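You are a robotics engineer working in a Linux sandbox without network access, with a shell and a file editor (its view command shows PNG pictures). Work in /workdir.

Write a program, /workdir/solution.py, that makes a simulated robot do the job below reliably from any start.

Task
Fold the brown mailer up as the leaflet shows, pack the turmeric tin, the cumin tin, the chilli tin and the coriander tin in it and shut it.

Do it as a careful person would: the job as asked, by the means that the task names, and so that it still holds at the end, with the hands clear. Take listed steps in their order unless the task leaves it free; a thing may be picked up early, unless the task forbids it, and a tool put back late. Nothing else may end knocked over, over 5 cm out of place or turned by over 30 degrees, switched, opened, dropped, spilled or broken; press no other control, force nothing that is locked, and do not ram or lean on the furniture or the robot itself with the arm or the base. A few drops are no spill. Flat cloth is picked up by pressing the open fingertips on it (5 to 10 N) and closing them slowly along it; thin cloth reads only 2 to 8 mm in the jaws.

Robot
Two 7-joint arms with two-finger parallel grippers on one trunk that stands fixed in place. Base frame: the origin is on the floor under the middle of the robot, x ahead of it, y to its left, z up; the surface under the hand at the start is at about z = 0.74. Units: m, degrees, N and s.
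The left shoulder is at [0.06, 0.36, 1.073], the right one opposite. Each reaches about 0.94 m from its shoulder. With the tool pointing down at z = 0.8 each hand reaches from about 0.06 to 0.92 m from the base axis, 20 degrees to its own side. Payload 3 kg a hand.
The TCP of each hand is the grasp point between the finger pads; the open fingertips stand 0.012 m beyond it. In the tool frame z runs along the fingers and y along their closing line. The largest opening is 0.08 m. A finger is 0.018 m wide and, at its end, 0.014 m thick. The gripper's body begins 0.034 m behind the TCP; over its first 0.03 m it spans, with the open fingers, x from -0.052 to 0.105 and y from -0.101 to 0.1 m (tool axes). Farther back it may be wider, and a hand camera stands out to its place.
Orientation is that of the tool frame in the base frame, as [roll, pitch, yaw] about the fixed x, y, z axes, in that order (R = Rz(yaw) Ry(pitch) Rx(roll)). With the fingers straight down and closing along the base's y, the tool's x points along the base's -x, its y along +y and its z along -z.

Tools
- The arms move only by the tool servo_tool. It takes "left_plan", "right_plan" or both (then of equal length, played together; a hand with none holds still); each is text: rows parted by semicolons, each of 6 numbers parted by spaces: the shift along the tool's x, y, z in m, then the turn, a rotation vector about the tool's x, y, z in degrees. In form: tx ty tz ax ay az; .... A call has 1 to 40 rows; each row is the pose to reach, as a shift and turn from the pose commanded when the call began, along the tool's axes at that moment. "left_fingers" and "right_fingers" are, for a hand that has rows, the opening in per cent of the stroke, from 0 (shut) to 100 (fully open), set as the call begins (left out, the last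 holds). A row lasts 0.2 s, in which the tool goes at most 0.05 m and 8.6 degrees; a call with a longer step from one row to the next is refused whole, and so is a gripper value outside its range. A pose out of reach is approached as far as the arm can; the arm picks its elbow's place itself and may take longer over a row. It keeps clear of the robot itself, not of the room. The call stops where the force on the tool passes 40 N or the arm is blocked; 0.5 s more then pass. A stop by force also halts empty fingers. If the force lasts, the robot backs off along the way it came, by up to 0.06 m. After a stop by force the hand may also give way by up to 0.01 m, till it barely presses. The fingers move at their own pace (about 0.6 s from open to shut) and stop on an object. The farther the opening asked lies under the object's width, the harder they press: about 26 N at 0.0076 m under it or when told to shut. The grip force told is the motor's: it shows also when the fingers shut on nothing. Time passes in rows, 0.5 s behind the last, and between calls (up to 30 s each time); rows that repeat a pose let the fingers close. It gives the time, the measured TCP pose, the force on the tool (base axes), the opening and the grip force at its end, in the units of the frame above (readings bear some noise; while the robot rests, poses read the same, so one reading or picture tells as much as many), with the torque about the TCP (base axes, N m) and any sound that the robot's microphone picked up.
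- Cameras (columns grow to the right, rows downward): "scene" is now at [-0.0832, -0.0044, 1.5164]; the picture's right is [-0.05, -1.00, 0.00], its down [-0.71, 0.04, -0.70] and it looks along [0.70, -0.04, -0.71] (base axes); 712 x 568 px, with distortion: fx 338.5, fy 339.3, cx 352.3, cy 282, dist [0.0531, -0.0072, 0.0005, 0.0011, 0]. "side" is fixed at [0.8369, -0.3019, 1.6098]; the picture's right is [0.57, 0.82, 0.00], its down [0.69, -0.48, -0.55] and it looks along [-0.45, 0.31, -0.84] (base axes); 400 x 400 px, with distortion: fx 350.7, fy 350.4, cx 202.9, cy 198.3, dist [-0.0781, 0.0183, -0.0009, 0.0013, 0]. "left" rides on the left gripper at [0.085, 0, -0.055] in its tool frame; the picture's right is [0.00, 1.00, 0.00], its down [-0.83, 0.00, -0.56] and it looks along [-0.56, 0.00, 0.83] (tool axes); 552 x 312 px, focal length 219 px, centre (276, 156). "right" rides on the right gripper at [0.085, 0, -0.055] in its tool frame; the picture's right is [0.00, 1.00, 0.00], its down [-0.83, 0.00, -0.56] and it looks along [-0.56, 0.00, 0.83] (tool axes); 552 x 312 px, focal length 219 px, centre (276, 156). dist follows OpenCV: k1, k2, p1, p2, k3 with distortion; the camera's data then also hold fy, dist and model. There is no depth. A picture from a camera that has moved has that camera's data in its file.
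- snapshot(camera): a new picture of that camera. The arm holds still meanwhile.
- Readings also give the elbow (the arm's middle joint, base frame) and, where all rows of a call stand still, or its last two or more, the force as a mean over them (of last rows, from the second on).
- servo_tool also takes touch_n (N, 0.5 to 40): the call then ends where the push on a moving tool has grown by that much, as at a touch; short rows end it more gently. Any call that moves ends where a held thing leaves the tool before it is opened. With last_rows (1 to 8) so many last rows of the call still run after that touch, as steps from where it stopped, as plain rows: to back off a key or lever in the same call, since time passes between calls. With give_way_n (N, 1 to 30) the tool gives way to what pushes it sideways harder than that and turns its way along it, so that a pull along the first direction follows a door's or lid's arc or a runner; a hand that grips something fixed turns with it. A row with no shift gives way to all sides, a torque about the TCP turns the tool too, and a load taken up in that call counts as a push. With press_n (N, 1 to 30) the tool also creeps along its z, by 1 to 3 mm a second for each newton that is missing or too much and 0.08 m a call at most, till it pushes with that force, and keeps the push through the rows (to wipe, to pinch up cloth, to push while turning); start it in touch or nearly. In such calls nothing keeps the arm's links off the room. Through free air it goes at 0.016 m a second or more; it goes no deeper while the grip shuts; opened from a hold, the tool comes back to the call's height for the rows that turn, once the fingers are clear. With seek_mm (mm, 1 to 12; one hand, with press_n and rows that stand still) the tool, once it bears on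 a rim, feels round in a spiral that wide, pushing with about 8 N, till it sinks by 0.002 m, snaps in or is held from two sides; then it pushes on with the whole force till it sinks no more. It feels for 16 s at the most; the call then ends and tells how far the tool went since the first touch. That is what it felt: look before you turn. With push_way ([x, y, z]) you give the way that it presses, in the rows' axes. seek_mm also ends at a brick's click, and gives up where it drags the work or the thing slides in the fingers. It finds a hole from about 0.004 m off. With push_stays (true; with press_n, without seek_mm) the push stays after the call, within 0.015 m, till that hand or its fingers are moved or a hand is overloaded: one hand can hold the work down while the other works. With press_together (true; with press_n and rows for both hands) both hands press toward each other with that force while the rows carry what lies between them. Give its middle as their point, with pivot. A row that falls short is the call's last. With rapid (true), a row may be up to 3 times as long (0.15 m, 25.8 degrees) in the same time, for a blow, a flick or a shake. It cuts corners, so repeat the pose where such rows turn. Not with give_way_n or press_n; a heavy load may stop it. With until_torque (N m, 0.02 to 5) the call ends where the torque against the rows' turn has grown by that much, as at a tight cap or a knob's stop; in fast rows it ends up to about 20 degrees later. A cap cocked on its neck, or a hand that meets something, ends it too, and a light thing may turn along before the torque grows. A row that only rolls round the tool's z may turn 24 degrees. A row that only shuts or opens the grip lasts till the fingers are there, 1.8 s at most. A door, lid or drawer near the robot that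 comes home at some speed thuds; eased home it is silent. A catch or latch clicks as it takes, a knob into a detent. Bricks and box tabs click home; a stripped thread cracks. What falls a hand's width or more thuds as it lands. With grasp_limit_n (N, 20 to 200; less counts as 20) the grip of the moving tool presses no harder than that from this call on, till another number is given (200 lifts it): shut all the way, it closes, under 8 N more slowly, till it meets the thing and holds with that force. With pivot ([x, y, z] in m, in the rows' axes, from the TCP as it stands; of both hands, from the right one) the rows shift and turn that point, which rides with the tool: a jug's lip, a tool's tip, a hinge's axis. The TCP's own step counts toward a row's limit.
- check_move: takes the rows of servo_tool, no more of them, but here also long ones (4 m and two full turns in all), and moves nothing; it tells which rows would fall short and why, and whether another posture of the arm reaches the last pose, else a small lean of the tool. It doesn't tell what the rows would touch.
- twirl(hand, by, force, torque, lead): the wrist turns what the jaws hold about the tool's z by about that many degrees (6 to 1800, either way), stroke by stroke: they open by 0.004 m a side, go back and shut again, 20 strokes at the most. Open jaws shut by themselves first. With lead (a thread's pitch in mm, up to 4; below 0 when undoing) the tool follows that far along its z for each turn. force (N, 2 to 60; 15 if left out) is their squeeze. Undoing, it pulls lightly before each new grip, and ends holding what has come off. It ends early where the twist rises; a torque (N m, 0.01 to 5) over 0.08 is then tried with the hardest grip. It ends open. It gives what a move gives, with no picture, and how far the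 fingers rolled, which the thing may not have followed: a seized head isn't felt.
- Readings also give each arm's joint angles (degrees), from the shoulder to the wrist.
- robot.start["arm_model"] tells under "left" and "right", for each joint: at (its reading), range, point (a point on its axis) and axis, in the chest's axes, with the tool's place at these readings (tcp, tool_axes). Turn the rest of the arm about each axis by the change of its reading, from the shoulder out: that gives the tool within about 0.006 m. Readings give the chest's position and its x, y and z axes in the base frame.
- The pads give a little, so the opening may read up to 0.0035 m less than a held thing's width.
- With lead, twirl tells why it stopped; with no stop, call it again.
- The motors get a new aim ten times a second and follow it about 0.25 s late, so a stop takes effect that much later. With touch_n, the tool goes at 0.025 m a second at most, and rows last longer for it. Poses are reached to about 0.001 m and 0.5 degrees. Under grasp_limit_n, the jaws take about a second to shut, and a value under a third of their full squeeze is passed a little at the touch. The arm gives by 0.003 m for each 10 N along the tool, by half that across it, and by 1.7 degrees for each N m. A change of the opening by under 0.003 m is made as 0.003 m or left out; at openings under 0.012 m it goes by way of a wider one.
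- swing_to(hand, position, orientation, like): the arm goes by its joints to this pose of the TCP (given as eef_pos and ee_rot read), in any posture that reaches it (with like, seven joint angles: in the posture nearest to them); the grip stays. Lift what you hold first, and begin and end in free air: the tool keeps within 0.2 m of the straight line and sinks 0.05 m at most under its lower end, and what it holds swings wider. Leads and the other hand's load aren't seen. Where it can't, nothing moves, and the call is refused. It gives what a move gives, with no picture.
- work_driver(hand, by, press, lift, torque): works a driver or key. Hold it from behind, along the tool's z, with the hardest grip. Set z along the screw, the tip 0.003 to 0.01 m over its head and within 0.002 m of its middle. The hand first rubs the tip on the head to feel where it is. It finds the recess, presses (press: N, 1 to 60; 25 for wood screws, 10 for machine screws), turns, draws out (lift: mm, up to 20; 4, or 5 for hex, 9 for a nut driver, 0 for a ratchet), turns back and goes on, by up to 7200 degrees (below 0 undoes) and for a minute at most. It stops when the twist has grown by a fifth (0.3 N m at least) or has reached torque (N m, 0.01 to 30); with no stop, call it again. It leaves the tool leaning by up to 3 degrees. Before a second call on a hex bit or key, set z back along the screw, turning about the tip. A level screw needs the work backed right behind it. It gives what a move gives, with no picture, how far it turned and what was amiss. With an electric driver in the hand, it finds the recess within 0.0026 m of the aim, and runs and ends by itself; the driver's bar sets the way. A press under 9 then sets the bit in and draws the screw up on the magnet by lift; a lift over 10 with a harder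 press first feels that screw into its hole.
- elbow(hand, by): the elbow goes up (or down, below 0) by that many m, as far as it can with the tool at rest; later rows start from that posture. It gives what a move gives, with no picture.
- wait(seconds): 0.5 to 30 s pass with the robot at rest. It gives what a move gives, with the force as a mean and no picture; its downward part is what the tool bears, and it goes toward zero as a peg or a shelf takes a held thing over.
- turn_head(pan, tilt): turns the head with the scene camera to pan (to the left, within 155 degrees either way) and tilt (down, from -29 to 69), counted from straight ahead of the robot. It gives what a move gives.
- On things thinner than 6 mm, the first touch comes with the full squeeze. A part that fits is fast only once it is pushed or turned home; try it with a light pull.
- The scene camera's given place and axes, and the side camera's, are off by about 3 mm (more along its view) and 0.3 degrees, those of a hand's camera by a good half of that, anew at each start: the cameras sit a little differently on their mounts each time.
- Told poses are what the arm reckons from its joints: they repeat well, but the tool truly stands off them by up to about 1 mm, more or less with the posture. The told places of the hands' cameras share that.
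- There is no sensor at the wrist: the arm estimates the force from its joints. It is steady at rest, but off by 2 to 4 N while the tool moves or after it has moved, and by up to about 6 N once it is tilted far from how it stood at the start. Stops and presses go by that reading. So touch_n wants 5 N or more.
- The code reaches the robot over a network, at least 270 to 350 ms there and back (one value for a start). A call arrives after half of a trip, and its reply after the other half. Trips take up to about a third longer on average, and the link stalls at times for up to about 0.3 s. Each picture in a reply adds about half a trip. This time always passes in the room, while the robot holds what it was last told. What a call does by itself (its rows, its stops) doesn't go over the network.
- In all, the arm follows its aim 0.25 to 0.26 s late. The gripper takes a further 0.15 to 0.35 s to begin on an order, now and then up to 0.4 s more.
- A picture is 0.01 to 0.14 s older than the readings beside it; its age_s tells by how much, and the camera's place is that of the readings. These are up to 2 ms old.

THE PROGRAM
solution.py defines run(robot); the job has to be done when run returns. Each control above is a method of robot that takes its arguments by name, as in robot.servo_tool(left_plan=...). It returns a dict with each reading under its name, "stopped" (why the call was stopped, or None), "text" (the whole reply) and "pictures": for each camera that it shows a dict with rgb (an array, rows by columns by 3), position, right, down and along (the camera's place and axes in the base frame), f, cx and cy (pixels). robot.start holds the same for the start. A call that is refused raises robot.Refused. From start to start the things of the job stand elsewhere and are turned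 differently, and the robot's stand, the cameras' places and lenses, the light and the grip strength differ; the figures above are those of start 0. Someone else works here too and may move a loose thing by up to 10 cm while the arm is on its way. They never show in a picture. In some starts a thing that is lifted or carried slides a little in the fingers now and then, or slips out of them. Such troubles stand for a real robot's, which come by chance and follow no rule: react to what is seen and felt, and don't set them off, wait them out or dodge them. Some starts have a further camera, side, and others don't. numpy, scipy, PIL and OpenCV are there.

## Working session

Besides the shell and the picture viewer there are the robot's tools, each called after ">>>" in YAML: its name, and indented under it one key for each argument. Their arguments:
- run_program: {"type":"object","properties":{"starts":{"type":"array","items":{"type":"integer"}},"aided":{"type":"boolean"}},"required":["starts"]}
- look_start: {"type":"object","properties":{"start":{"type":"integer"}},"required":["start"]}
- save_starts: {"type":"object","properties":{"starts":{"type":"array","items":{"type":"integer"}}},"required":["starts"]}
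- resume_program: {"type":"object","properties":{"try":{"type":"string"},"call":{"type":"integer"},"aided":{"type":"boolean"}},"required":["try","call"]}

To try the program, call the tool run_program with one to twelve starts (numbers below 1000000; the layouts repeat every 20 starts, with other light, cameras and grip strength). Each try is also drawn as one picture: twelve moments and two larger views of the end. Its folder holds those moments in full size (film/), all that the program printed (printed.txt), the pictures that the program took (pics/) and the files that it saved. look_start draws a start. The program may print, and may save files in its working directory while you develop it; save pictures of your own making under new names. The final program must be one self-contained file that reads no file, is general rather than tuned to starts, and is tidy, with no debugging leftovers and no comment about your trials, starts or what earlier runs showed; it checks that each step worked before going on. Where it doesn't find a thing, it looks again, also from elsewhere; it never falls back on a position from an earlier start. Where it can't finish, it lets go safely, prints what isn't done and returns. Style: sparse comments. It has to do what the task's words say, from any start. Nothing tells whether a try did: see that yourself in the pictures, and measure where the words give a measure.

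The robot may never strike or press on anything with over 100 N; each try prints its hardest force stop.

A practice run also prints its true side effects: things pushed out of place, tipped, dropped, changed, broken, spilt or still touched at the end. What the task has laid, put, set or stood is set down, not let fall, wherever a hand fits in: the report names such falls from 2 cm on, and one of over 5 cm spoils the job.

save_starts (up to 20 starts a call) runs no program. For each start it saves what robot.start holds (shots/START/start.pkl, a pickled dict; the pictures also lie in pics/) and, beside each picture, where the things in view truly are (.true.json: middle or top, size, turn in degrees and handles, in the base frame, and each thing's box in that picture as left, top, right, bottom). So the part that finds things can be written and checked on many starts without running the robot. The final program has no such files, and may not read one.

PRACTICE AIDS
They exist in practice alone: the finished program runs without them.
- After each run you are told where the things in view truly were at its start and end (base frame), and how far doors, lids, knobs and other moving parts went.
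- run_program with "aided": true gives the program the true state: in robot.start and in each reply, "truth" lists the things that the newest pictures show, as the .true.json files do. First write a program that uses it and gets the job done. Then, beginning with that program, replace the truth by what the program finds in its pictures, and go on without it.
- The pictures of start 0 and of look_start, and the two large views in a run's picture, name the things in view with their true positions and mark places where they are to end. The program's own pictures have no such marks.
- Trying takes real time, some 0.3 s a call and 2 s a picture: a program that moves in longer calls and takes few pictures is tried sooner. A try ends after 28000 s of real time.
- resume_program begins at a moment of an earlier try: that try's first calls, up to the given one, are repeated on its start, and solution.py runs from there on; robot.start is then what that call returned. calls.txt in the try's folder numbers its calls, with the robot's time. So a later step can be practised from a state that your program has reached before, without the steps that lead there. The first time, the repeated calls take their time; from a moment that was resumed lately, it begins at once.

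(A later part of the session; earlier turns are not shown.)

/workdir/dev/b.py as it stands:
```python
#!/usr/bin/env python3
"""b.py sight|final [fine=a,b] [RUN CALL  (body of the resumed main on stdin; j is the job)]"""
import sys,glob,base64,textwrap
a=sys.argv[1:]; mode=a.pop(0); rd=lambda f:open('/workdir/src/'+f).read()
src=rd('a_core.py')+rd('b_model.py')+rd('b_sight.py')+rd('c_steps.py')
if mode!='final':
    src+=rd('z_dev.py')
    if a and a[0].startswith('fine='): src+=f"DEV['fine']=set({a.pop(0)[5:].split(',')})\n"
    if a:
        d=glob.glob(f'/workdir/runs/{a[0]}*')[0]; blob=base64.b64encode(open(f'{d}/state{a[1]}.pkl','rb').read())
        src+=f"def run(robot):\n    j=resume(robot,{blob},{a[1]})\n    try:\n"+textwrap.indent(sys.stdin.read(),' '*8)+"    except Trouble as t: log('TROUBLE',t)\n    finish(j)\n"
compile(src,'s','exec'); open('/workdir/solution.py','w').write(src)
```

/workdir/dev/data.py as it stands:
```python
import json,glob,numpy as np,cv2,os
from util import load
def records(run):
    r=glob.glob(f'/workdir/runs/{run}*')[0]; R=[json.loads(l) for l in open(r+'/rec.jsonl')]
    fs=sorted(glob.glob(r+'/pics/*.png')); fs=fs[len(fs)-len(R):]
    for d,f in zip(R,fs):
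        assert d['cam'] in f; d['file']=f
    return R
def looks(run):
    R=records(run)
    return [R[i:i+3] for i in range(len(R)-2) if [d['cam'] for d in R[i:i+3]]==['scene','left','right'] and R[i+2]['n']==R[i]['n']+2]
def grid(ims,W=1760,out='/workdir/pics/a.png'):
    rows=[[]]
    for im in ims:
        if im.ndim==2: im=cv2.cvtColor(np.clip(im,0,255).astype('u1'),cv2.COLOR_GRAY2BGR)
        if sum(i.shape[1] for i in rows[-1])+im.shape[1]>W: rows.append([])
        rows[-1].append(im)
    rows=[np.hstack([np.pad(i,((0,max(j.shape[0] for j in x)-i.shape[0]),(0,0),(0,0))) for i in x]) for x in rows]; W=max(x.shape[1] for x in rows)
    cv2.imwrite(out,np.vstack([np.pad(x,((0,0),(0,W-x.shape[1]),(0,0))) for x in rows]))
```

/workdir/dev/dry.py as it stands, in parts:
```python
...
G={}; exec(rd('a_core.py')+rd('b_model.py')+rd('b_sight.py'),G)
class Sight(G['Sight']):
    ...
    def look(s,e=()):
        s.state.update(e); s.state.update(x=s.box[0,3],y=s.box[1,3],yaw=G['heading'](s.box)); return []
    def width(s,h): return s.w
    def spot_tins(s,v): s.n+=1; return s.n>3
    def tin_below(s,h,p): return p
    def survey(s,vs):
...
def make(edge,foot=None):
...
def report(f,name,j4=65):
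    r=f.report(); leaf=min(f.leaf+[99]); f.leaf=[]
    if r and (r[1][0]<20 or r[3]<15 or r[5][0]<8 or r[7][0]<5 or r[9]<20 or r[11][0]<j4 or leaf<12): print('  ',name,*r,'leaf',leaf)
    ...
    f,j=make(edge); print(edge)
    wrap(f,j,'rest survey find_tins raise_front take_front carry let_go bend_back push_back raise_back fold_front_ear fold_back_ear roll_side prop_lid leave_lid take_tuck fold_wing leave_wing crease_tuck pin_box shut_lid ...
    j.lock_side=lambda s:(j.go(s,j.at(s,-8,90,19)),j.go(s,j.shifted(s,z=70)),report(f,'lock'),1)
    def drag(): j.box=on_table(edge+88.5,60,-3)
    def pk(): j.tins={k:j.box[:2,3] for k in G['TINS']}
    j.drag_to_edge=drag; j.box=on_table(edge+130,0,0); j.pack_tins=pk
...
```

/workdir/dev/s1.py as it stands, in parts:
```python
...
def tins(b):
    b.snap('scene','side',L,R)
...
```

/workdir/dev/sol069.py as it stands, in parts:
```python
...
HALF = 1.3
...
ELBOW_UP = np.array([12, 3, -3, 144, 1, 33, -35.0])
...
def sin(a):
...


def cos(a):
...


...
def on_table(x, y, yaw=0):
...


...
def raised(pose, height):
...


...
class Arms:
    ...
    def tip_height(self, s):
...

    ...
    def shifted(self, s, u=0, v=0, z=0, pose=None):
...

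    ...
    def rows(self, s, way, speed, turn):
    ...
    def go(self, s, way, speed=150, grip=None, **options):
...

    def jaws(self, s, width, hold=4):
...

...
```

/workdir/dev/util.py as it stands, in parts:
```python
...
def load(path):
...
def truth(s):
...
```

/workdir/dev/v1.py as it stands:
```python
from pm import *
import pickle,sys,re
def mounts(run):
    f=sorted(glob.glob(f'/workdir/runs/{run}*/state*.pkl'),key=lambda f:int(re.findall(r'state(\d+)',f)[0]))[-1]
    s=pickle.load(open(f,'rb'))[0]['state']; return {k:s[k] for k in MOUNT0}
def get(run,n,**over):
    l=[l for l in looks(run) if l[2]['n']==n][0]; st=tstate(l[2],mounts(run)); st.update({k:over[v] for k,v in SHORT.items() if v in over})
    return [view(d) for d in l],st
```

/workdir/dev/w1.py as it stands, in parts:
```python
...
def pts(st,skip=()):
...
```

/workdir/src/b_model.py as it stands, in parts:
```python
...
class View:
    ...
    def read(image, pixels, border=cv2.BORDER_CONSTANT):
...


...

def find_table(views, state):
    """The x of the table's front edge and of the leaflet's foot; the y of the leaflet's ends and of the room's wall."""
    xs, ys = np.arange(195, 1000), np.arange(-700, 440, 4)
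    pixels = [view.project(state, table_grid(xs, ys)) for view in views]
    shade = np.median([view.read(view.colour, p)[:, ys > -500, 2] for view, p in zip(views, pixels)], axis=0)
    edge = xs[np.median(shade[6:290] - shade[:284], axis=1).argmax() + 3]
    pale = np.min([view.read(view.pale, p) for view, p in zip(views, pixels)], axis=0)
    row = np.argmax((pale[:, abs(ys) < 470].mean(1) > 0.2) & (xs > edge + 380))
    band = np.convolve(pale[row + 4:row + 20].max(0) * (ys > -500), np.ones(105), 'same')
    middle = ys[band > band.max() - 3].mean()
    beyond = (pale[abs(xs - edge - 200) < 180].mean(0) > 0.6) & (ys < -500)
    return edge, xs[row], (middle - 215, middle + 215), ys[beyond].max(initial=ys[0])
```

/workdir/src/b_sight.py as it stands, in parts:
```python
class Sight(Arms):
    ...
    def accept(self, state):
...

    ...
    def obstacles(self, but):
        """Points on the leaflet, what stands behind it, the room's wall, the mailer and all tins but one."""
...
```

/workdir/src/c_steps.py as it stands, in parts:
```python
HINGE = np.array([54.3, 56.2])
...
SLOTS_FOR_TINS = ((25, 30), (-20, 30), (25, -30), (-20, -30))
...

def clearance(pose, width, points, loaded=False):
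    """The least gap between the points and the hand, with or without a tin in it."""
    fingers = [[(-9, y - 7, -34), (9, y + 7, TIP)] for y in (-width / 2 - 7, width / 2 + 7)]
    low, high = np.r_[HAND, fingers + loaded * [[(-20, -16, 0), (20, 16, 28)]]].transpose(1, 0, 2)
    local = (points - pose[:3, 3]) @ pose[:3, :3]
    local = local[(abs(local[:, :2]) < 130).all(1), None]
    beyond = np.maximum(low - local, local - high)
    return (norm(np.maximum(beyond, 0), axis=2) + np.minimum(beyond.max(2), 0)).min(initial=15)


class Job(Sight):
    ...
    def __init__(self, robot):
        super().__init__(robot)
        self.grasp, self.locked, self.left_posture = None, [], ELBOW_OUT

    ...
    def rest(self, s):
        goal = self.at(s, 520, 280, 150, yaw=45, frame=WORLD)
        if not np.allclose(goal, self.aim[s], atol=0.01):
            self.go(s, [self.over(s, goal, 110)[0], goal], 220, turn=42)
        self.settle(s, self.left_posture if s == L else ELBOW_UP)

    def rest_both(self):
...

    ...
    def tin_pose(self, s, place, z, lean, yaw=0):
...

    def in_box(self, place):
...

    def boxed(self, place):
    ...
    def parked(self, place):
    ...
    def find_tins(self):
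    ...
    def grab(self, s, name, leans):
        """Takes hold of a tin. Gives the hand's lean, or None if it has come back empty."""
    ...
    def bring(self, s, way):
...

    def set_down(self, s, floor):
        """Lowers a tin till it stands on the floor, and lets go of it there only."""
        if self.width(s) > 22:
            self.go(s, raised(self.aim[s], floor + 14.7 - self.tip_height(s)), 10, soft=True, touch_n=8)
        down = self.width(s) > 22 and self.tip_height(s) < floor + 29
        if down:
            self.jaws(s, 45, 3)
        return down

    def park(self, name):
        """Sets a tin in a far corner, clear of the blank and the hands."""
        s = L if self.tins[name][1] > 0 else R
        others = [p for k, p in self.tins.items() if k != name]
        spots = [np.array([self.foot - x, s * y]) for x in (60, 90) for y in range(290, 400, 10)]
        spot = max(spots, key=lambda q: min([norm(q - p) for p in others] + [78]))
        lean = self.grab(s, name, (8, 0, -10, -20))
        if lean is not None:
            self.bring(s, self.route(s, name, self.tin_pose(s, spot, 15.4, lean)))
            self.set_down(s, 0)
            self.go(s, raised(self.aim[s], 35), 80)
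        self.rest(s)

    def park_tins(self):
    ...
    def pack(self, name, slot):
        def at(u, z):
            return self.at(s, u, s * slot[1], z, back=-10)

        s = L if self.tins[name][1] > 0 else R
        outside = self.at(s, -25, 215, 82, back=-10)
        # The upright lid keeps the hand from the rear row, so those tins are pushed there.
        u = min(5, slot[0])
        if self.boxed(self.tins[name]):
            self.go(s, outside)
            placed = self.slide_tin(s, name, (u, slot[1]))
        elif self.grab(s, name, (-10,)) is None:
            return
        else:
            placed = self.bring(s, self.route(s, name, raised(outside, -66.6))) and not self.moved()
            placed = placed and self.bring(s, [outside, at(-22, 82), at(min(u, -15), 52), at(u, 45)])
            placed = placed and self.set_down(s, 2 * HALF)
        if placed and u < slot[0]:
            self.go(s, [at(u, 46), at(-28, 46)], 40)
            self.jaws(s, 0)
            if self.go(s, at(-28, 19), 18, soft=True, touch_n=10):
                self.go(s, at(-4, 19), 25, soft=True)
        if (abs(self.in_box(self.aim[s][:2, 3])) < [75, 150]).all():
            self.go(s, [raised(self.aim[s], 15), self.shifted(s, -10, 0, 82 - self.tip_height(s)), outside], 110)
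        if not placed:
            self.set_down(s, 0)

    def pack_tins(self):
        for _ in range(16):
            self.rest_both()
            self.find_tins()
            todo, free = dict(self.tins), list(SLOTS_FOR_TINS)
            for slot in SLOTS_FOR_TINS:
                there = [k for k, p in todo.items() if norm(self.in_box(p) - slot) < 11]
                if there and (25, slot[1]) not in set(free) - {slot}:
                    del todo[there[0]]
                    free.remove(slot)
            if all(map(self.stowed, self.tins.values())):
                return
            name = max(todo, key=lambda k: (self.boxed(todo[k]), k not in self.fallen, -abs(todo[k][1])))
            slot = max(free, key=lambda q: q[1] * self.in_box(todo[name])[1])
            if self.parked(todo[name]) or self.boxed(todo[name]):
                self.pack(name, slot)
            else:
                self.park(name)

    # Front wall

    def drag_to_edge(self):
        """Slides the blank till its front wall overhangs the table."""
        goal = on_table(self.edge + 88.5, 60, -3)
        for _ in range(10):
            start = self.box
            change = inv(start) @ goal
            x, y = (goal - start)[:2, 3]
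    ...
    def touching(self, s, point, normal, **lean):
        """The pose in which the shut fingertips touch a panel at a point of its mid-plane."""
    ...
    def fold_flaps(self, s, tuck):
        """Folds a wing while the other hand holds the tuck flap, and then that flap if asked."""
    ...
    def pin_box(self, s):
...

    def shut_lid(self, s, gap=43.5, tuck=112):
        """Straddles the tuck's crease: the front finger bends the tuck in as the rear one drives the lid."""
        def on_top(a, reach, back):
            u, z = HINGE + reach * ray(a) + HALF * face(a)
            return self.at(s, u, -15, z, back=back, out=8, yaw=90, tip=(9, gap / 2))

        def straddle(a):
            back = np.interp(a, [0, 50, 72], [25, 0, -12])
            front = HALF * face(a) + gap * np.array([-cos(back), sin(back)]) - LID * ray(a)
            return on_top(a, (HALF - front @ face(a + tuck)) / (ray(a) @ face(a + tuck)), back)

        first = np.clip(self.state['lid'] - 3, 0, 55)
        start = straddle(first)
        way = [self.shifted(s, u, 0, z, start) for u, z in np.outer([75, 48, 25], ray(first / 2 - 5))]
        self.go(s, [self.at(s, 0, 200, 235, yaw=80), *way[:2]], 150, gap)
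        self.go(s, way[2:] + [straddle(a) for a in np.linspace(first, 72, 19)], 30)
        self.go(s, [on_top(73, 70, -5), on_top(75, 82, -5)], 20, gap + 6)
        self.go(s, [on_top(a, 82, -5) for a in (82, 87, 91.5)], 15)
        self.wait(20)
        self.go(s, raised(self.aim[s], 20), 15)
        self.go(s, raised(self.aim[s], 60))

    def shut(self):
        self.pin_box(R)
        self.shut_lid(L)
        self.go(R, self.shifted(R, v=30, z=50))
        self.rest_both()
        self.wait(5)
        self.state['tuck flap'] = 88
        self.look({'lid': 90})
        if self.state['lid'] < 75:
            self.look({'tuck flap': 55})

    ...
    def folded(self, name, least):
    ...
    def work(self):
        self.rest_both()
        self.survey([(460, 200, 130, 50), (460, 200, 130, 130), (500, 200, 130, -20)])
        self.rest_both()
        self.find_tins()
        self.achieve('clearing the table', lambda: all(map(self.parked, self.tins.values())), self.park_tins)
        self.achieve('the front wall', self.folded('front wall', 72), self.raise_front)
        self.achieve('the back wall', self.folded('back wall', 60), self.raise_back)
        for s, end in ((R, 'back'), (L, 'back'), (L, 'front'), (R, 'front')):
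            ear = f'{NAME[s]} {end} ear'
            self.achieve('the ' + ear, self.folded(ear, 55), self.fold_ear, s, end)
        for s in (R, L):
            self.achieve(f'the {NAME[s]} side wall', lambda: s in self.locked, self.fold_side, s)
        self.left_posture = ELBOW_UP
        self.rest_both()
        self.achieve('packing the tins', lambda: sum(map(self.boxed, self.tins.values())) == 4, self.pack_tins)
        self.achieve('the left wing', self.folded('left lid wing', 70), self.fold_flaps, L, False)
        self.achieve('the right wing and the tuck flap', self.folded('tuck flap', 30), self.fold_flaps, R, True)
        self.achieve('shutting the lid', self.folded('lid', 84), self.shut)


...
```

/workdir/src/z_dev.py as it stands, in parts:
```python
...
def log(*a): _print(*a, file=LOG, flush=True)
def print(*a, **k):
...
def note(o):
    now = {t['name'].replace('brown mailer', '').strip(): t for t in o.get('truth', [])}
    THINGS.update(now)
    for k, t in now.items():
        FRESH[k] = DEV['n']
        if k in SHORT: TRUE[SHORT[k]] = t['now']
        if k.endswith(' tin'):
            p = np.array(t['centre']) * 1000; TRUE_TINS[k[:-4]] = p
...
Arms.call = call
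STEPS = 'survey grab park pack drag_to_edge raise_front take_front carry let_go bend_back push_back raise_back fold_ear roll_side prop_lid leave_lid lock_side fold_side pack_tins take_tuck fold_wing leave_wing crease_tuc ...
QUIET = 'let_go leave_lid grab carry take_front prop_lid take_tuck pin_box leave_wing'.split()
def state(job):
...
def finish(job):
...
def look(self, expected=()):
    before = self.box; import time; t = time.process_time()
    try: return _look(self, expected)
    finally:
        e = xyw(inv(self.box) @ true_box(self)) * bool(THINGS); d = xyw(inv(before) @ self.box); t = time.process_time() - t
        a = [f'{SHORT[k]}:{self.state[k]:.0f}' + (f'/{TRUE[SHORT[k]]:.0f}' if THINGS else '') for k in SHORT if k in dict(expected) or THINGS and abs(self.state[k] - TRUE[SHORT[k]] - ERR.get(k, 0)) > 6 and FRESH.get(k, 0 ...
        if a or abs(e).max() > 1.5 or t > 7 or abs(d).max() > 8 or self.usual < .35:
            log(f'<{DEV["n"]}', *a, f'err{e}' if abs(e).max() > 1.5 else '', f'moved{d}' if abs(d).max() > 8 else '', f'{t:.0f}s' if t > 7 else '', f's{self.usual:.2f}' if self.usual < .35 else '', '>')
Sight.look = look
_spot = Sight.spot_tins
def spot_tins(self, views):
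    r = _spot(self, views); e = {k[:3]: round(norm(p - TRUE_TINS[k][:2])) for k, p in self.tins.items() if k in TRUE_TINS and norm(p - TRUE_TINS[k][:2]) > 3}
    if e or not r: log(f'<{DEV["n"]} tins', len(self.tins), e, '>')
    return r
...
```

```bash
cd /workdir && python3 - <<'E'
p='/workdir/src/c_steps.py'; s=open(p).read()
a=s.index('    def set_down'); b=s.index('    def park(')
s=s[:a]+'''    def set_down(self, s, floor=0, limit=np.inf):
        """Lowers a held tin till it stands, and lets go unless that is higher than the limit."""
        if self.width(s) > 22:
            self.go(s, raised(self.aim[s], floor + 14.7 - self.tip_height(s)), 10, soft=True, touch_n=8)
        down = self.width(s) > 22 and self.tip_height(s) < limit
        if down:
            self.jaws(s, 45, 3)
        return down

'''+s[b:]
s=s.replace("self.set_down(s, 2 * HALF)","self.set_down(s, 2 * HALF, 32)")
a=s.index('    def pack_tins'); b=s.index('    # Front wall')
s=s[:a]+'''    def pack_tins(self):
        slid = []
        for _ in range(16):
            self.rest_both()
            self.find_tins()
            todo, free = dict(self.tins), list(SLOTS_FOR_TINS)
            for slot in SLOTS_FOR_TINS:
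                there = [k for k, p in todo.items() if norm(self.in_box(p) - slot) < 11 + 5 * slid.count(k) ** 2]
                if there and (25, slot[1]) not in set(free) - {slot}:
                    del todo[there[0]]
                    free.remove(slot)
            if not todo or all(map(self.stowed, self.tins.values())):
                return
            name = max(todo, key=lambda k: (self.boxed(todo[k]), k not in self.fallen, -abs(todo[k][1])))
            slid += [name] * bool(self.boxed(todo[name]))
            if self.parked(todo[name]) or self.boxed(todo[name]):
                self.pack(name, max(free, key=lambda slot: slot[1] * self.in_box(todo[name])[1]))
            else:
                self.park(name)

'''+s[b:]
s=s.replace("""        self.left_posture = ELBOW_UP
        self.rest_both()
""","""        self.left_posture = ELBOW_UP
""")
open(p,'w').write(s)
p='/workdir/src/z_dev.py'; s=open(p).read()
s=s.replace("def spot_tins(self, views):\n    r = _spot(self, views);","def spot_tins(self, views, **kw):\n    r = _spot(self, views, **kw);").replace("if e or not r: log(f'<{DEV[\"n\"]} tins', len(self.tins), e, '>')","if e or not r or self.fallen: log(f'<{DEV[\"n\"]} tins', len(self.tins), e or '', *self.fallen, '>')").replace("> 3}","> 4}")
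s=s.replace("'survey grab park pack ","'survey grab park pack slide_tin ")
open(p,'w').write(s)
E
cat > dev/dry2.py <<'E'
from dry import *
import util,time
np.set_printoptions(precision=0,suppress=True)
for k in map(int,sys.argv[1:]) if sys.argv[1:] else range(20):
    T=util.truth(k); edge,foot,leaf,wall=G['find_table']([G['View']('scene',util.load(f'/workdir/shots/{k}/pics/000_scene.png'))],{})
    f,j=make(edge,foot); j.leaflet=leaf; j.wall=wall
    b=T['brown mailer']; j.accept({**j.state,'x':b['centre'][0]*1000,'y':b['centre'][1]*1000,'yaw':b['yaw']+90})
    j.tins={n[:-4]:np.array(x['centre'][:2])*1000 for n,x in T.items() if n.endswith(' tin')}; j.n=9
    j.rest_both(); f.report(); print(k,edge,foot,wall,end=' ')
    rt=j.route; sd=j.set_down; jaws=j.jaws; cur={}
    def route(s,name,goal):
        t=time.time(); way=rt(s,name,goal); t=time.time()-t; cur['n']=name; P=j.obstacles(name)
        room=min(G['clearance'](p,39,P,True) for p in j.rows(s,way,30,12)); lift=round((way[0]-j.aim[s])[2,3])
        if room<8 or lift>7 or t>2: print(name[:3],j.tins[name],'lift',lift,'room',round(room),f'{t:.0f}s'*(t>2),end='| ')
        return way
    def setd(s,*a):
        p=j.aim[s][:2,3].copy()
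        if j.boxed(p) and j.in_box(p)[0]>-5: p[0]+=22
        j.tins[cur['n']]=p; return sd(s,*a)
    def jw(s,w,h=4): j.w=max(w,38.6); jaws(s,w,h)
    j.route,j.set_down,j.jaws=route,setd,jw
    def chk(fn):
        def g(n,*a): fn(n,*a); r=f.report(); lf=min(f.leaf); f.leaf=[]; bad=r[1][0]<20 or r[3]<15 or r[5][0]<6 or r[7][0]<5 or r[9]-530-wall<15 or r[11][0]<45 or lf<5; bad and print('\n   BAD',fn.__name__,n,*r,lf)
        return g
    j.park=chk(j.park); j.pack=chk(j.pack); j.park_tins()
    mv=j.move
    def move(ways,speed=150,*a,**k):
        p=[j.aim[s][:2,3]@[1,1j] for s in(1,-1)]; r=mv(ways,speed,*a,**k)
        if speed==35:
            q=[a+.74*(j.aim[s][:2,3]@[1,1j]-a) for a,s in zip(p,(1,-1))]; w=np.angle((q[0]-q[1])/(p[0]-p[1])); c=np.mean(q)+np.exp(1j*w)*(j.box[:2,3]@[1,1j]-np.mean(p))
            j.box=on_table(c.real,c.imag,G['heading'](j.box)+np.degrees(w))
        return r
    j.move=move; j.drag_to_edge(); report(f,'drag')
    st={k:90. for k in G['PANELS'] if 'lid' not in k and 'tuck' not in k}; j.accept({**j.state,**st,'lid':4,'x':min(500,foot-192),'y':0,'yaw':0}); j.left_posture=G['ELBOW_UP']
    j.pack_tins(); print(sum(map(j.boxed,j.tins.values())))
E
cd dev; sed -i 's/def spot_tins(s,v)/def spot_tins(s,v,**k)/' dry.py; nproc; time (for g in "0 1 2 3 4" "5 6 7 8 9" "10 11 12 13 14" "15 16 17 18 19"; do OMP_NUM_THREADS=1 python3 dry2.py $g > /tmp/d_${g%% *}.txt 2>&1 & done; wait); cat /tmp/d_{0,5,10,15}.txt | cut -c1-250 | head -50
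```

```text
2
0 293 724 -536 Traceback (most recent call last):
  File "/workdir/dev/dry2.py", line 25, in <module>
    j.park=chk(j.park); j.pack=chk(j.pack); j.park_tins()
                                            ~~~~~~~~~~~^^
  File "<string>", line 176, in park_tins
  File "/workdir/dev/dry2.py", line 23, in g
    def g(n,*a): fn(n,*a); r=f.report(); lf=min(f.leaf); f.leaf=[]; bad=r[1][0]<20 or r[3]<15 or r[5][0]<6 or r[7][0]<5 or r[9]-530-wall<15 or r[11][0]<45 or lf<5; bad and print('\n   BAD',fn.__name__,n,*r,lf)
                 ~~^^^^^^
  File "<string>", line 163, in park
  File "<string>", line 120, in grab
  File "<string>", line 59, in tin_pose
TypeError: on_table() takes from 2 to 3 positional arguments but 7 were given
5 350 789 -588 Traceback (most recent call last):
  File "/workdir/dev/dry2.py", line 25, in <module>
    j.park=chk(j.park); j.pack=chk(j.pack); j.park_tins()
                                            ~~~~~~~~~~~^^
  File "<string>", line 176, in park_tins
  File "/workdir/dev/dry2.py", line 23, in g
    def g(n,*a): fn(n,*a); r=f.report(); lf=min(f.leaf); f.leaf=[]; bad=r[1][0]<20 or r[3]<15 or r[5][0]<6 or r[7][0]<5 or r[9]-530-wall<15 or r[11][0]<45 or lf<5; bad and print('\n   BAD',fn.__name__,n,*r,lf)
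                 ~~^^^^^^
  File "<string>", line 163, in park
  File "<string>", line 120, in grab
  File "<string>", line 59, in tin_pose
TypeError: on_table() takes from 2 to 3 positional arguments but 6 were given
10 290 723 -576 Traceback (most recent call last):
  File "/workdir/dev/dry2.py", line 25, in <module>
    j.park=chk(j.park); j.pack=chk(j.pack); j.park_tins()
                                            ~~~~~~~~~~~^^
  File "<string>", line 176, in park_tins
  File "/workdir/dev/dry2.py", line 23, in g
    def g(n,*a): fn(n,*a); r=f.report(); lf=min(f.leaf); f.leaf=[]; bad=r[1][0]<20 or r[3]<15 or r[5][0]<6 or r[7][0]<5 or r[9]-530-wall<15 or r[11][0]<45 or lf<5; bad and print('\n   BAD',fn.__name__,n,*r,lf)
                 ~~^^^^^^
  File "<string>", line 163, in park
  File "<string>", line 120, in grab
  File "<string>", line 59, in tin_pose
TypeError: on_table() takes from 2 to 3 positional arguments but 7 were given
15 294 735 -528 Traceback (most recent call last):
  File "/workdir/dev/dry2.py", line 25, in <module>
    j.park=chk(j.park); j.pack=chk(j.pack); j.park_tins()
                                            ~~~~~~~~~~~^^
  File "<string>", line 176, in park_tins
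  File "/workdir/dev/dry2.py", line 23, in g
    def g(n,*a): fn(n,*a); r=f.report(); lf=min(f.leaf); f.leaf=[]; bad=r[1][0]<20 or r[3]<15 or r[5][0]<6 or r[7][0]<5 or r[9]-530-wall<15 or r[11][0]<45 or lf<5; bad and print('\n   BAD',fn.__name__,n,*r,lf)
                 ~~^^^^^^
  File "<string>", line 163, in park
  File "<string>", line 120, in grab
  File "<string>", line 59, in tin_pose
TypeError: on_table() takes from 2 to 3 positional arguments but 9 were given
real	0m1.281s
user	0m2.208s
sys	0m0.338s
```

```bash
cd /workdir/dev; sed -i 's/def tin_below(s,h,p): return p/def tin_below(s,h,p): return s.tins[p]/' dry.py; cat > dry2.sh <<'E'
cd /workdir/dev; for g in "0 1 2 3 4 5 6 7 8 9" "10 11 12 13 14 15 16 17 18 19"; do OMP_NUM_THREADS=1 python3 dry2.py $g > /tmp/d_${g%% *}.txt 2>&1 & done; wait; cat /tmp/d_{0,10}.txt | cut -c1-220 | head -${1:-36}
E
time bash dry2.sh
```

```text
0 293 724 -536 4
1 293 735 -632 4
2 296 732 -588 4
3 289 719 -532 4
4 287 718 -536 4
5 350 789 -588 4
6 238 672 -572 4
7 342 776 -528 4
8 234 667 -580 4
9 242 669 -580 4
10 290 723 -576 cum [631. 131.] lift 38 room 15 | 4
11 336 769 -524 4
12 340 766 -632 cum [841. 101.] lift 38 room 5 | 4
13 293 730 -580 4
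14 387 822 -532 chi [ 621. -297.] lift 38 room 15 | 4
15 294 735 -528 4
16 383 803 -640 cor [ 746. -246.] lift 38 room 15 | 4
17 388 821 -628 4
18 288 720 -528 cor [ 793. -223.] lift 38 room 8 | 4
19 296 731 -640 4
real	0m30.234s
user	0m55.953s
sys	0m0.281s
```

```bash
cd /workdir/dev; cat w1.py; grep -n "pack_tins\|fold_flaps\|shut " ../runs/069_start{1,8,18}/log.txt | cut -c1-120; python3 - <<'E'
import json
T=json.load(open('/workdir/shots/0/pics/000_scene.true.json'))
T=T if isinstance(T,list) else T['things']
for t in T:
    if any(k in t['name'] for k in ('right lid wing','goal of cumin','cumin')): print(t)
E
```

```text
from dry import *
import cv2,itertools
g=G; f,j=make(234); st={**j.state,**{k:90 for k in g['PANELS']},'lid':3,'tuck flap':55,'x':467,'y':0,'yaw':0}; j.accept(st); j.left_posture=g['ELBOW_UP']
def pts(st,skip=()):
    out=[]
    for (n,p),F in zip(g['PANELS'].items(),g['panel_frames'](st)):
        if n in skip: continue
        sh=np.float32(p[3]); lo,hi=sh.min(0),sh.max(0)
        q=[(u,v,1.3,1) for u in np.linspace(lo[0],hi[0],14) for v in np.linspace(lo[1],hi[1],16) if cv2.pointPolygonTest(sh,(float(u),float(v)),False)>=0]
        out.append(np.array(q)@F[:3].T)
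    return np.concatenate(out)
P={a:pts({**st,'right lid wing':a+(-15)}) for a in(125,75)}
P={a:pts(st,['right lid wing']) for a in(125,75)}
def at(a,z,**lean):
    r=38; return j.touching(1,np.array([51-r*g['sin'](a),-82.2-r*g['cos'](a),z]),np.array([-g['cos'](a),g['sin'](a),0]),**lean)
res=[]
for out,back,yaw,z in itertools.product((30,45,60,75),(-40,-30,-20,-10,0),(-30,0,30,60,90),(110,122)):
    res.append((round(min(g['clearance'](at(a,z,out=out,back=back,yaw=yaw),0,P[a]) for a in P)),out,back,yaw,z))
res.sort(reverse=True)
for c,out,back,yaw,z in res[:14]:
    j.rest_both(); f.report(); k=dict(out=out,back=back,yaw=yaw); a=at(125,z,**k)
    j.go(1,[j.shifted(1,-30,200,40,a),j.shifted(1,-30,20,20,a),a,at(75,z,**k)]); print(c,out,back,yaw,z,*f.report())
../runs/069_start1/log.txt:52:365 pack_tins t962   
../runs/069_start1/log.txt:57:463 fold_flaps l False t1004   
../runs/069_start1/log.txt:62:484 fold_flaps r True t1052   
../runs/069_start1/log.txt:65:506 shut t1118   
../runs/069_start8/log.txt:51:363 pack_tins t905   
../runs/069_start8/log.txt:58:450 pack_tins t970   
../runs/069_start8/log.txt:63:475 fold_flaps l False t1009   
../runs/069_start8/log.txt:68:496 fold_flaps r True t1056   
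../runs/069_start8/log.txt:71:518 shut t1122   llw=89
../runs/069_start18/log.txt:51:346 pack_tins t913   
../runs/069_start18/log.txt:56:446 fold_flaps l False t952   
../runs/069_start18/log.txt:61:467 fold_flaps r True t998   
../runs/069_start18/log.txt:64:489 shut t1065   
{'name': 'cumin tin', 'centre': [0.537, 0.339, 0.753], 'size': [0.04, 0.04, 0.026], 'yaw': -164.0, 'tilt': 0, 'foot_top_z': [0.74, 0.766], 'box': [212, 312, 228, 329]}
{'name': 'brown mailer right lid wing', 'centre': [0.568, -0.058, 0.741], 'handles': [[0.577, -0.077, 0.741]], 'moves': 'turns', 'axis': [-0.99, 0.13, 0.0], 'pivot': [0.568, -0.038, 0.741], 'now': 0.0, 'shut_open': [90.0, 0.0], 'box': [351, 296, 368, 321]}
```

```bash
cd /workdir/dev; python3 - <<'E'
s=open('w1.py').read()
s=s[:s.index('P={a:pts({')]+'''P=pts(st,['right lid wing'])
def at(a,z,r,**lean):
    return j.touching(-1,np.array([51-r*g['sin'](a),82.2+r*g['cos'](a),z]),np.array([-g['cos'](a),-g['sin'](a),0]),**lean)
res=[]
for out,back,yaw,z,r in itertools.product((0,15,30,45,60),(-65,-55,-45,-35,-25),(-30,-15,0,15,30,60,90),(108,118),(40,)):
    res.append((round(min(g['clearance'](at(a,z,r,out=out,back=back,yaw=yaw),0,P) for a in (112,72))),out,back,yaw,z))
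res.sort(key=lambda r:-min(r[0],10)-r[2]/5)
for c,out,back,yaw,z in res[:14]:
    j.rest_both(); f.report(); k=dict(out=out,back=back,yaw=yaw); a=at(112,z,40,**k)
    j.go(-1,[j.shifted(-1,-30,150,30,a),j.shifted(-1,-25,0,0,a),a,at(72,z,40,**k)]); print(c,out,back,yaw,z,*f.report()[2:])
'''
open('w1.py','w').write(s)
E
python3 w1.py
```

```text
10 60 -25 -15 118 stand 226 joint (14, 4, 'r') table (55, 'body') wall 69 j4 (145, 'r') j6 (21, 'r')
10 60 -25 0 118 stand 211 joint (14, 4, 'r') table (57, 'body') wall 68 j4 (145, 'r') j6 (21, 'r')
12 60 -25 15 108 stand 197 joint (15, 4, 'r') table (54, 'body') wall 71 j4 (144, 'r') j6 (21, 'r')
11 60 -25 15 118 stand 202 joint (14, 4, 'r') table (64, 'body') wall 68 j4 (145, 'r') j6 (21, 'r')
15 60 -25 30 108 stand 197 joint (15, 4, 'r') table (65, 'body') wall 71 j4 (144, 'r') j6 (21, 'r')
15 60 -25 30 118 stand 201 joint (14, 4, 'r') table (75, 'body') wall 69 j4 (145, 'r') j6 (21, 'r')
15 60 -25 60 108 stand 219 joint (15, 4, 'r') table (44, 'cam') wall 70 j4 (144, 'r') j6 (21, 'r')
15 60 -25 60 118 stand 222 joint (14, 4, 'r') table (55, 'cam') wall 68 j4 (145, 'r') j6 (21, 'r')
15 60 -25 90 108 stand 211 joint (14, 4, 'r') table (44, 'cam') wall 68 j4 (145, 'r') j6 (21, 'r')
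15 60 -25 90 118 stand 217 joint (14, 4, 'r') table (54, 'cam') wall 67 j4 (145, 'r') j6 (21, 'r')
9 60 -25 -30 118 stand 223 joint (14, 4, 'r') table (58, 'body') wall 69 j4 (145, 'r') j6 (21, 'r')
10 45 -35 15 108 stand 193 joint (-2, 5, 'r') table (79, 'body') wall 80 j4 (141, 'r') j6 (11, 'r')
11 45 -35 15 118 stand 198 joint (-1, 5, 'r') table (89, 'body') wall 75 j4 (141, 'r') j6 (11, 'r')
13 45 -35 90 108 stand 204 joint (-2, 5, 'r') table (68, 'cam') wall 79 j4 (141, 'r') j6 (11, 'r')
```

```bash
cd /workdir && python3 - <<'E'
p='/workdir/src/c_steps.py'; s=open(p).read()
s=s.replace('''    def shut_lid(self''','''    def ease_wing(self, s):
        """Hooks the wing that was pinched flat and draws it back square."""
        def at(a):
            u = HINGE[0] - 65 * sin(self.state['lid']) - 45 * sin(a)
            return self.at(s, u + 7, 74 + 45 * cos(a), 120, out=70, back=-42, yaw=90, tip=(0, 14))

        front = self.shifted(s, -30, 0, 0, at(118))
        self.go(s, [self.at(s, 0, 250, 150, out=45, yaw=80), self.shifted(s, 0, 70, 0, front), front], 150, 0)
        self.go(s, [at(a) for a in (118, 104, 90, 76)], 25, hold=3)
        self.go(s, [at(98), self.shifted(s, -25, 0, 0, at(98))], 40)
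        self.go(s, [self.shifted(s, 0, 70, 0, front), self.at(s, 0, 250, 170, out=45, yaw=80)])

    def shut_lid(self''')
s=s.replace('''        self.pin_box(R)
        self.shut_lid(L)''','''        self.pin_box(R)
        if self.state['lid'] < 20 and self.state['left lid wing'] > 95:
            self.ease_wing(L)
            self.rest(L)
            self.look({'left lid wing': 90})
        self.shut_lid(L)''')
s=s.replace("""'the left wing', self.folded('left lid wing', 70), self.fold_flaps, L, False)""","""'the right wing', self.folded('right lid wing', 70), self.fold_flaps, R, False)""")
s=s.replace("""'the right wing and the tuck flap', self.folded('tuck flap', 30), self.fold_flaps, R, True)""","""'the left wing and the tuck flap', self.folded('tuck flap', 30), self.fold_flaps, L, True)""")
open(p,'w').write(s)
E
sed -i 's/pin_box shut_lid shut withdraw/pin_box ease_wing shut_lid shut withdraw/' src/z_dev.py; sed -i 's/pin_box shut_lid withdraw/pin_box ease_wing shut_lid withdraw/; s/def pk(): j.tins/def pk(): j.rest_both(); j.tins/' dev/dry.py; cd dev; python3 dry.py 234 340
```

```text
234
   rest(1,) arms (32, 'body', 'cam') stand 9 joint (14, 4, 'r') table (9, 'box') wall 60 j4 (138, 'l') j6 (14, 'r') leaf 15
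   let_go() arms (157, 'box', 'box') stand 89 joint (6, 4, 'r') table (41, 'body') wall 101 j4 (136, 'l') j6 (7, 'r') leaf 15
   push_back() arms (78, 'l6top', 'body') stand 153 joint (7, 4, 'r') table (71, 'box') wall 70 j4 (96, 'r') j6 (19, 'r') leaf 14
   take_front(1,) arms (256, 'l6top', 'bulge') stand 82 joint (5, 4, 'l') table (75, 'cam') wall 78 j4 (142, 'l') j6 (1, 'l') leaf 15
   ease_wing(1,) arms (131, 'body', 'box') stand 172 joint (-4, 5, 'l') table (30, 'cam') wall 112 j4 (145, 'l') j6 (32, 'l') leaf 15
340
   ease_wing(1,) arms (131, 'body', 'box') stand 191 joint (0, 5, 'l') table (30, 'cam') wall 112 j4 (143, 'l') j6 (32, 'l') leaf 15
```

```bash
cd /workdir/dev; cat > w2.py <<'E'
from dry import *
import itertools
for edge in (234,340):
  for post in ('ELBOW_UP','ELBOW_OUT'):
    o=[]
    for out,back in ((70,-42),(80,-42),(75,-35),(60,-35),(50,-35)):
        f,j=make(edge); j.box=on_table(min(500,j.foot-192),0); j.left_posture=G[post]; j.rest_both(); j.pin_box(-1); f.report(); s=1
        at=lambda a:j.at(s,57-45*G['sin'](a),74+45*G['cos'](a),120,out=out,back=back,yaw=90,tip=(0,14)); fr=j.shifted(s,-30,0,0,at(118))
        j.go(s,[j.at(s,0,250,150,out=45,yaw=80),j.shifted(s,0,70,0,fr),fr,at(118),at(76)]); r=f.report(); o.append((out,back,r[1][0],r[5][:2],r[7][0]))
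    print(edge,post,*o)
E
python3 w2.py
```

```text
234 ELBOW_UP (70, -42, 132, (-4, 5), 30) (80, -42, 131, (0, 5), 18) (75, -35, 143, (9, 5), 26) (60, -35, 143, (3, 5), 48) (50, -35, 143, (-2, 5), 65)
234 ELBOW_OUT (70, -42, 132, (-45, 6), 30) (80, -42, 131, (-42, 6), 18) (75, -35, 143, (-32, 6), 25) (60, -35, 143, (-34, 6), 48) (50, -35, 143, (-30, 6), 65)
340 ELBOW_UP (70, -42, 132, (0, 5), 30) (80, -42, 131, (3, 5), 18) (75, -35, 143, (12, 5), 26) (60, -35, 143, (7, 5), 48) (50, -35, 143, (2, 5), 65)
340 ELBOW_OUT (70, -42, 132, (-40, 6), 30) (80, -42, 131, (-37, 6), 18) (75, -35, 143, (-28, 6), 25) (60, -35, 143, (-29, 6), 48) (50, -35, 143, (-25, 6), 65)
```

```bash
cd /workdir && sed -i 's/u + 7, 74 + 45 \* cos(a), 120, out=70, back=-42/u + 6, 73 + 45 * cos(a), 120, out=75, back=-35/' src/c_steps.py && cat > dev/expA.txt <<'E'
j.left_posture=ELBOW_UP; j.find_tins(); log({k:p for k,p in j.tins.items()})
def topple(name,spot):
    s=L if j.tins[name][1]>0 else R; j.grab(s,name,(-20,))
    j.bring(s,j.route(s,name,j.tin_pose(s,(spot[0]+80,spot[1]),15.4,-20)))
    j.go(s,[j.tin_pose(s,spot,32,15),j.tin_pose(s,spot,32,52)]); j.go(s,j.tin_pose(s,spot,25.5,52),10,soft=True,touch_n=6); j.jaws(s,60); j.go(s,raised(j.aim[s],60)); j.rest(s); j.find_tins()
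def misplace(name,u,v):
    s=L if j.tins[name][1]>0 else R; j.grab(s,name,(-10,)); at=lambda u,v,z:j.at(s,u,s*v,z,back=-10)
    j.bring(s,j.route(s,name,at(-25,s*215,15.4))+[at(-25,s*215,82),at(-22,v,82),at(-15,v,52),at(u,v,45)]); j.set_down(s,2.6); j.go(s,[at(u,v,45),at(-22,v,82),at(-25,s*215,82)]); j.rest(s); j.find_tins()
left=sorted((k for k in j.tins if j.tins[k][1]>0),key=lambda k:j.tins[k][1]); right=sorted((k for k in j.tins if j.tins[k][1]<0),key=lambda k:-j.tins[k][1])
topple(left[0],(440,290)); misplace(right[0],-5,-3)
DEV['fine']={'slide_tin','ease_wing'}
j.pack_tins(); finish(j)
j.fold_flaps(R,False); j.fold_flaps(L,True); j.shut()
E
python3 dev/b.py sight 069_start1 365 < dev/expA.txt; ls -d runs/069_start1*
```

```text
runs/069_start1
runs/069_start12
runs/069_start17
runs/069_start18
```

```bash
cd /workdir && sed -i "s|d=glob.glob(f'/workdir/runs/{a\[0\]}\*')\[0\]|d=sorted(glob.glob(f'/workdir/runs/{a[0]}*'))[0]|" dev/b.py && sed -i "s|r=glob.glob(f'/workdir/runs/{run}\*')\[0\]|r=sorted(glob.glob(f'/workdir/runs/{run}*'))[0]|" dev/data.py && sed -i "s|f=sorted(glob.glob(f'/workdir/runs/{run}\*/state\*.pkl')|f=sorted(glob.glob(sorted(glob.glob(f'/workdir/runs/{run}*'))[0]+'/state*.pkl')|" dev/v1.py && python3 dev/b.py sight 069_start1 365 < dev/expA.txt && grep -c sorted dev/b.py dev/data.py dev/v1.py
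```

```text
dev/b.py:1
dev/data.py:2
dev/v1.py:1
```

>>> resume_program:
  try: "069_start1"
  call: 365
  aided: true

```text
start 1: the program ran to its end; ended at 1781 s after 549 calls; force stops 0; side effects: none; picture: runs/074_start1/film.png
truly, at the start (base frame, m): brown mailer middle [0.427, -0.111, 0.741], turned -103.0 degrees; turmeric tin middle [0.488, 0.155, 0.753], turned -29.0 degrees; brown mailer inside top [0.431, -0.112, 0.743], turned -103.0 degrees; cumin tin middle [0.599, 0.285, 0.753], turned -70.0 degrees; chilli tin middle [0.505, -0.33, 0.753], turned 70.0 degrees; coriander tin middle [0.74, -0.344, 0.753], turned -21.0 degrees; leaflet middle [0.784, -0.07, 0.887], turned -90.0 degrees; brown mailer right lid wing middle [0.563, -0.246, 0.741], turned to 0.0 degrees (shut 90.0, open 0.0); leaflet middle [0.931, 0.215, 0.885], turned 90.0 degrees; brown mailer right back ear middle [0.48, -0.24, 0.741], turned to 0.0 degrees (shut 90.0, open 0.0); brown mailer left lid wing middle [0.607, -0.047, 0.741], turned to 0.0 degrees (shut 90.0, open 0.0); brown mailer right inner wall middle [0.387, -0.289, 0.741], turned to 0.0 degrees (shut 90.0, open 0.0); brown mailer right wall top middle [0.393, -0.259, 0.741], turned to 0.0 degrees (shut 90.0, open 0.0); brown mailer right outer wall middle [0.4, -0.229, 0.741], turned to -0.0 degrees (shut 90.0, open 0.0); brown mailer left back ear middle [0.53, -0.018, 0.741], turned to 0.0 degrees (shut 90.0, open 0.0); brown mailer left inner wall middle [0.467, 0.066, 0.741], turned to 0.0 degrees (shut 90.0, open 0.0)
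truly, at the end (base frame, m): brown mailer middle [0.495, 0.006, 0.741], turned -81.0 degrees; turmeric tin middle [0.516, 0.039, 0.756], turned 18.0 degrees; brown mailer inside top [0.499, 0.007, 0.743], turned -81.0 degrees; cumin tin middle [0.662, 0.284, 0.76], turned -77.0 degrees; chilli tin middle [0.482, -0.026, 0.756], turned 49.0 degrees; coriander tin middle [0.527, -0.019, 0.756], turned -68.0 degrees; brown mailer left wall top middle [0.481, 0.095, 0.797], turned to 90.4 degrees (shut 90.0, open 0.0); brown mailer right wall top middle [0.509, -0.083, 0.796], turned to 93.7 degrees (shut 90.0, open 0.0); brown mailer left back ear middle [0.51, 0.1, 0.767], turned to 89.5 degrees (shut 90.0, open 0.0); brown mailer left outer wall middle [0.48, 0.098, 0.769], turned to 89.5 degrees (shut 90.0, open 0.0); brown mailer left lid wing middle [0.482, 0.087, 0.776], turned to 88.8 degrees (shut 90.0, open 0.0); brown mailer left inner wall middle [0.481, 0.091, 0.769], turned to 88.8 degrees (shut 90.0, open 0.0); brown mailer right outer wall middle [0.51, -0.086, 0.769], turned to 89.5 degrees (shut 90.0, open 0.0); brown mailer right front ear middle [0.479, -0.088, 0.768], turned to 89.5 degrees (shut 90.0, open 0.0); brown mailer right lid wing middle [0.508, -0.075, 0.776], turned to 88.8 degrees (shut 90.0, open 0.0); brown mailer right inner wall middle [0.509, -0.079, 0.769], turned to 85.5 degrees (shut 90.0, open 0.0)
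truly, parts that move: brown mailer right lid wing turns from 90 (shut) to 0 (open) degrees: 0 at the start, 0 to 159.8 on the way, 88.8 at the end; brown mailer right back ear turns from 90 (shut) to 0 (open) degrees: 0 at the start, -1.2 to 126.4 on the way, 89.5 at the end; brown mailer left lid wing turns from 90 (shut) to 0 (open) degrees: 0 at the start, 0 to 172 on the way, 88.8 at the end; brown mailer right inner wall turns from 90 (shut) to 0 (open) degrees: 0 at the start, 0 to 109.2 on the way, 85.5 at the end; brown mailer right wall top turns from 90 (shut) to 0 (open) degrees: 0 at the start, 0 to 97.6 on the way, 93.7 at the end; brown mailer right outer wall turns from 90 (shut) to 0 (open) degrees: -0 at the start, -0 to 90.5 on the way, 89.5 at the end; brown mailer left back ear turns from 90 (shut) to 0 (open) degrees: 0 at the start, -3.7 to 127.9 on the way, 89.5 at the end; brown mailer left inner wall turns from 90 (shut) to 0 (open) degrees: 0 at the start, 0 to 104.8 on the way, 88.8 at the end
```

```bash
cd /workdir; cut -c1-150 runs/074_start1/log.txt | grep -v "tins 3  >" | head -64;  cut -c1-150 runs/074_start1/log.txt | tail -16
```

```text
{'turmeric': array([668.8, 370.5]), 'cumin': array([668.6, 290.1]), 'chilli': array([ 667.6, -369.7]), 'coriander': array([ 669.2, -290.1])}
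<396 tins 4  cumin >
<415 tins 2  >
<427 tins 4  cumin >
<434 tins 2  >
<446 tins 4  cumin >
   [452] slide_tin+6 r F[ 1 -2  0] w0.0     
   [453] slide_tin+7 r F[ 1 -2  2] w0.0   stopped in row 23 (right hand): the force on the tool changed by as much as was asked; the commanded pose no
   [454] slide_tin+9 r F[-1 -1  4] w0.0     
451 slide_tin r coriander t945   
450 pack coriander t957   
<476 tins 4 {'cum': 4} cumin >
479 pack chilli t1018   
<511 tins 4  cumin >
514 pack turmeric t1093  off[-1.5  0.4 -0.8] 
<549 tins 4 {'cum': 4} cumin >
552 park cumin t1149   
<578 tins 4  cumin >
581 pack cumin t1184   
<602 tins 4  cumin >
606 pack cumin t1225   
<626 tins 4 {'cum': 6} cumin >
628 pack cumin t1261   
<648 tins 4 {'cum': 6} cumin >
652 pack cumin t1302   
<672 tins 4  cumin >
674 pack cumin t1337   
<694 tins 4 {'cum': 6} cumin >
698 grab l cumin t1375  off[-1.   1.4 -0.7] 
698 pack cumin t1375  off[-1.   1.4 -0.7] 
<718 tins 4 {'cum': 6} cumin >
720 pack cumin t1410   
<740 tins 4 {'cum': 6} cumin >
744 pack cumin t1448   
<752 err[-0.9  1.5 -0.6]    >
<764 tins 4 {'cum': 6} cumin >
766 grab l cumin t1485  off[-0.9  1.5 -0.6] 
766 pack cumin t1485  off[-0.9  1.5 -0.6] 
<786 tins 4  cumin >
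790 pack cumin t1523   
<798 err[-0.6  1.5 -0.6]    >
<810 tins 4 {'cum': 6} cumin >
812 grab l cumin t1560  off[-0.6  1.5 -0.6] 
812 pack cumin t1560  off[-0.6  1.5 -0.6] 
<832 tins 4  cumin >
836 pack cumin t1599   
430 pack_tins t1599   
END [500.3   0.7  -0.3] front=89 back=89 lid=3 tuck=1 lfe=90 lbe=90 low=90 lwt=90 liw=89 llw=0 rfe=90 rbe=90 row=90 rwt=91 riw=89 rlw=0 {'tur': [26, 2
849 fold_wing r t1624   rlw=160
854 leave_wing r t1630   rlw=84
<864 rlw:87/84     >
843 fold_flaps r False t1640   
870 fold_wing l t1666   tuck=-1 llw=160
876 crease_tuck r t1677  off[ 2.2 -0.5  2.7] tuck=55 llw=172
880 leave_wing l t1686  off[5.7 1.1 1.1] llw=103
<886 tuck:57/55 llw:107/103     >
864 fold_flaps l True t1688   
   [890] ease_wing+7 l F[0 4 3] w0.0     
   [891] ease_wing+8 l F[-2  0  3] w0.0  llw=75   
   [892] ease_wing+9 l F[-1  2  2] w0.0  llw=84   
   [893] ease_wing+10 l F[-2  0  3] w0.0     
889 ease_wing l t1716   
<897 llw:86/84     >
897 shut_lid l t1761  off[-14.2   5.9   8.5] lid=90 tuck=90 rwt=94 riw=86 rlw=89
843 fold_flaps r False t1640   
870 fold_wing l t1666   tuck=-1 llw=160
876 crease_tuck r t1677  off[ 2.2 -0.5  2.7] tuck=55 llw=172
880 leave_wing l t1686  off[5.7 1.1 1.1] llw=103
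<886 tuck:57/55 llw:107/103     >
864 fold_flaps l True t1688   
   [890] ease_wing+7 l F[0 4 3] w0.0     
   [891] ease_wing+8 l F[-2  0  3] w0.0  llw=75   
   [892] ease_wing+9 l F[-1  2  2] w0.0  llw=84   
   [893] ease_wing+10 l F[-2  0  3] w0.0     
889 ease_wing l t1716   
<897 llw:86/84     >
897 shut_lid l t1761  off[-14.2   5.9   8.5] lid=90 tuck=90 rwt=94 riw=86 rlw=89
<911 lid:90/90  moved[-14.5   5.8   8.2]   >
886 shut t1776   llw=89
END [495.    6.    9.3] front=89 back=91 lid=90 tuck=90 lfe=90 lbe=90 low=90 lwt=90 liw=89 llw=89 rfe=90 rbe=90 row=90 rwt=94 riw=86 rlw=89 {'tur': [2
```

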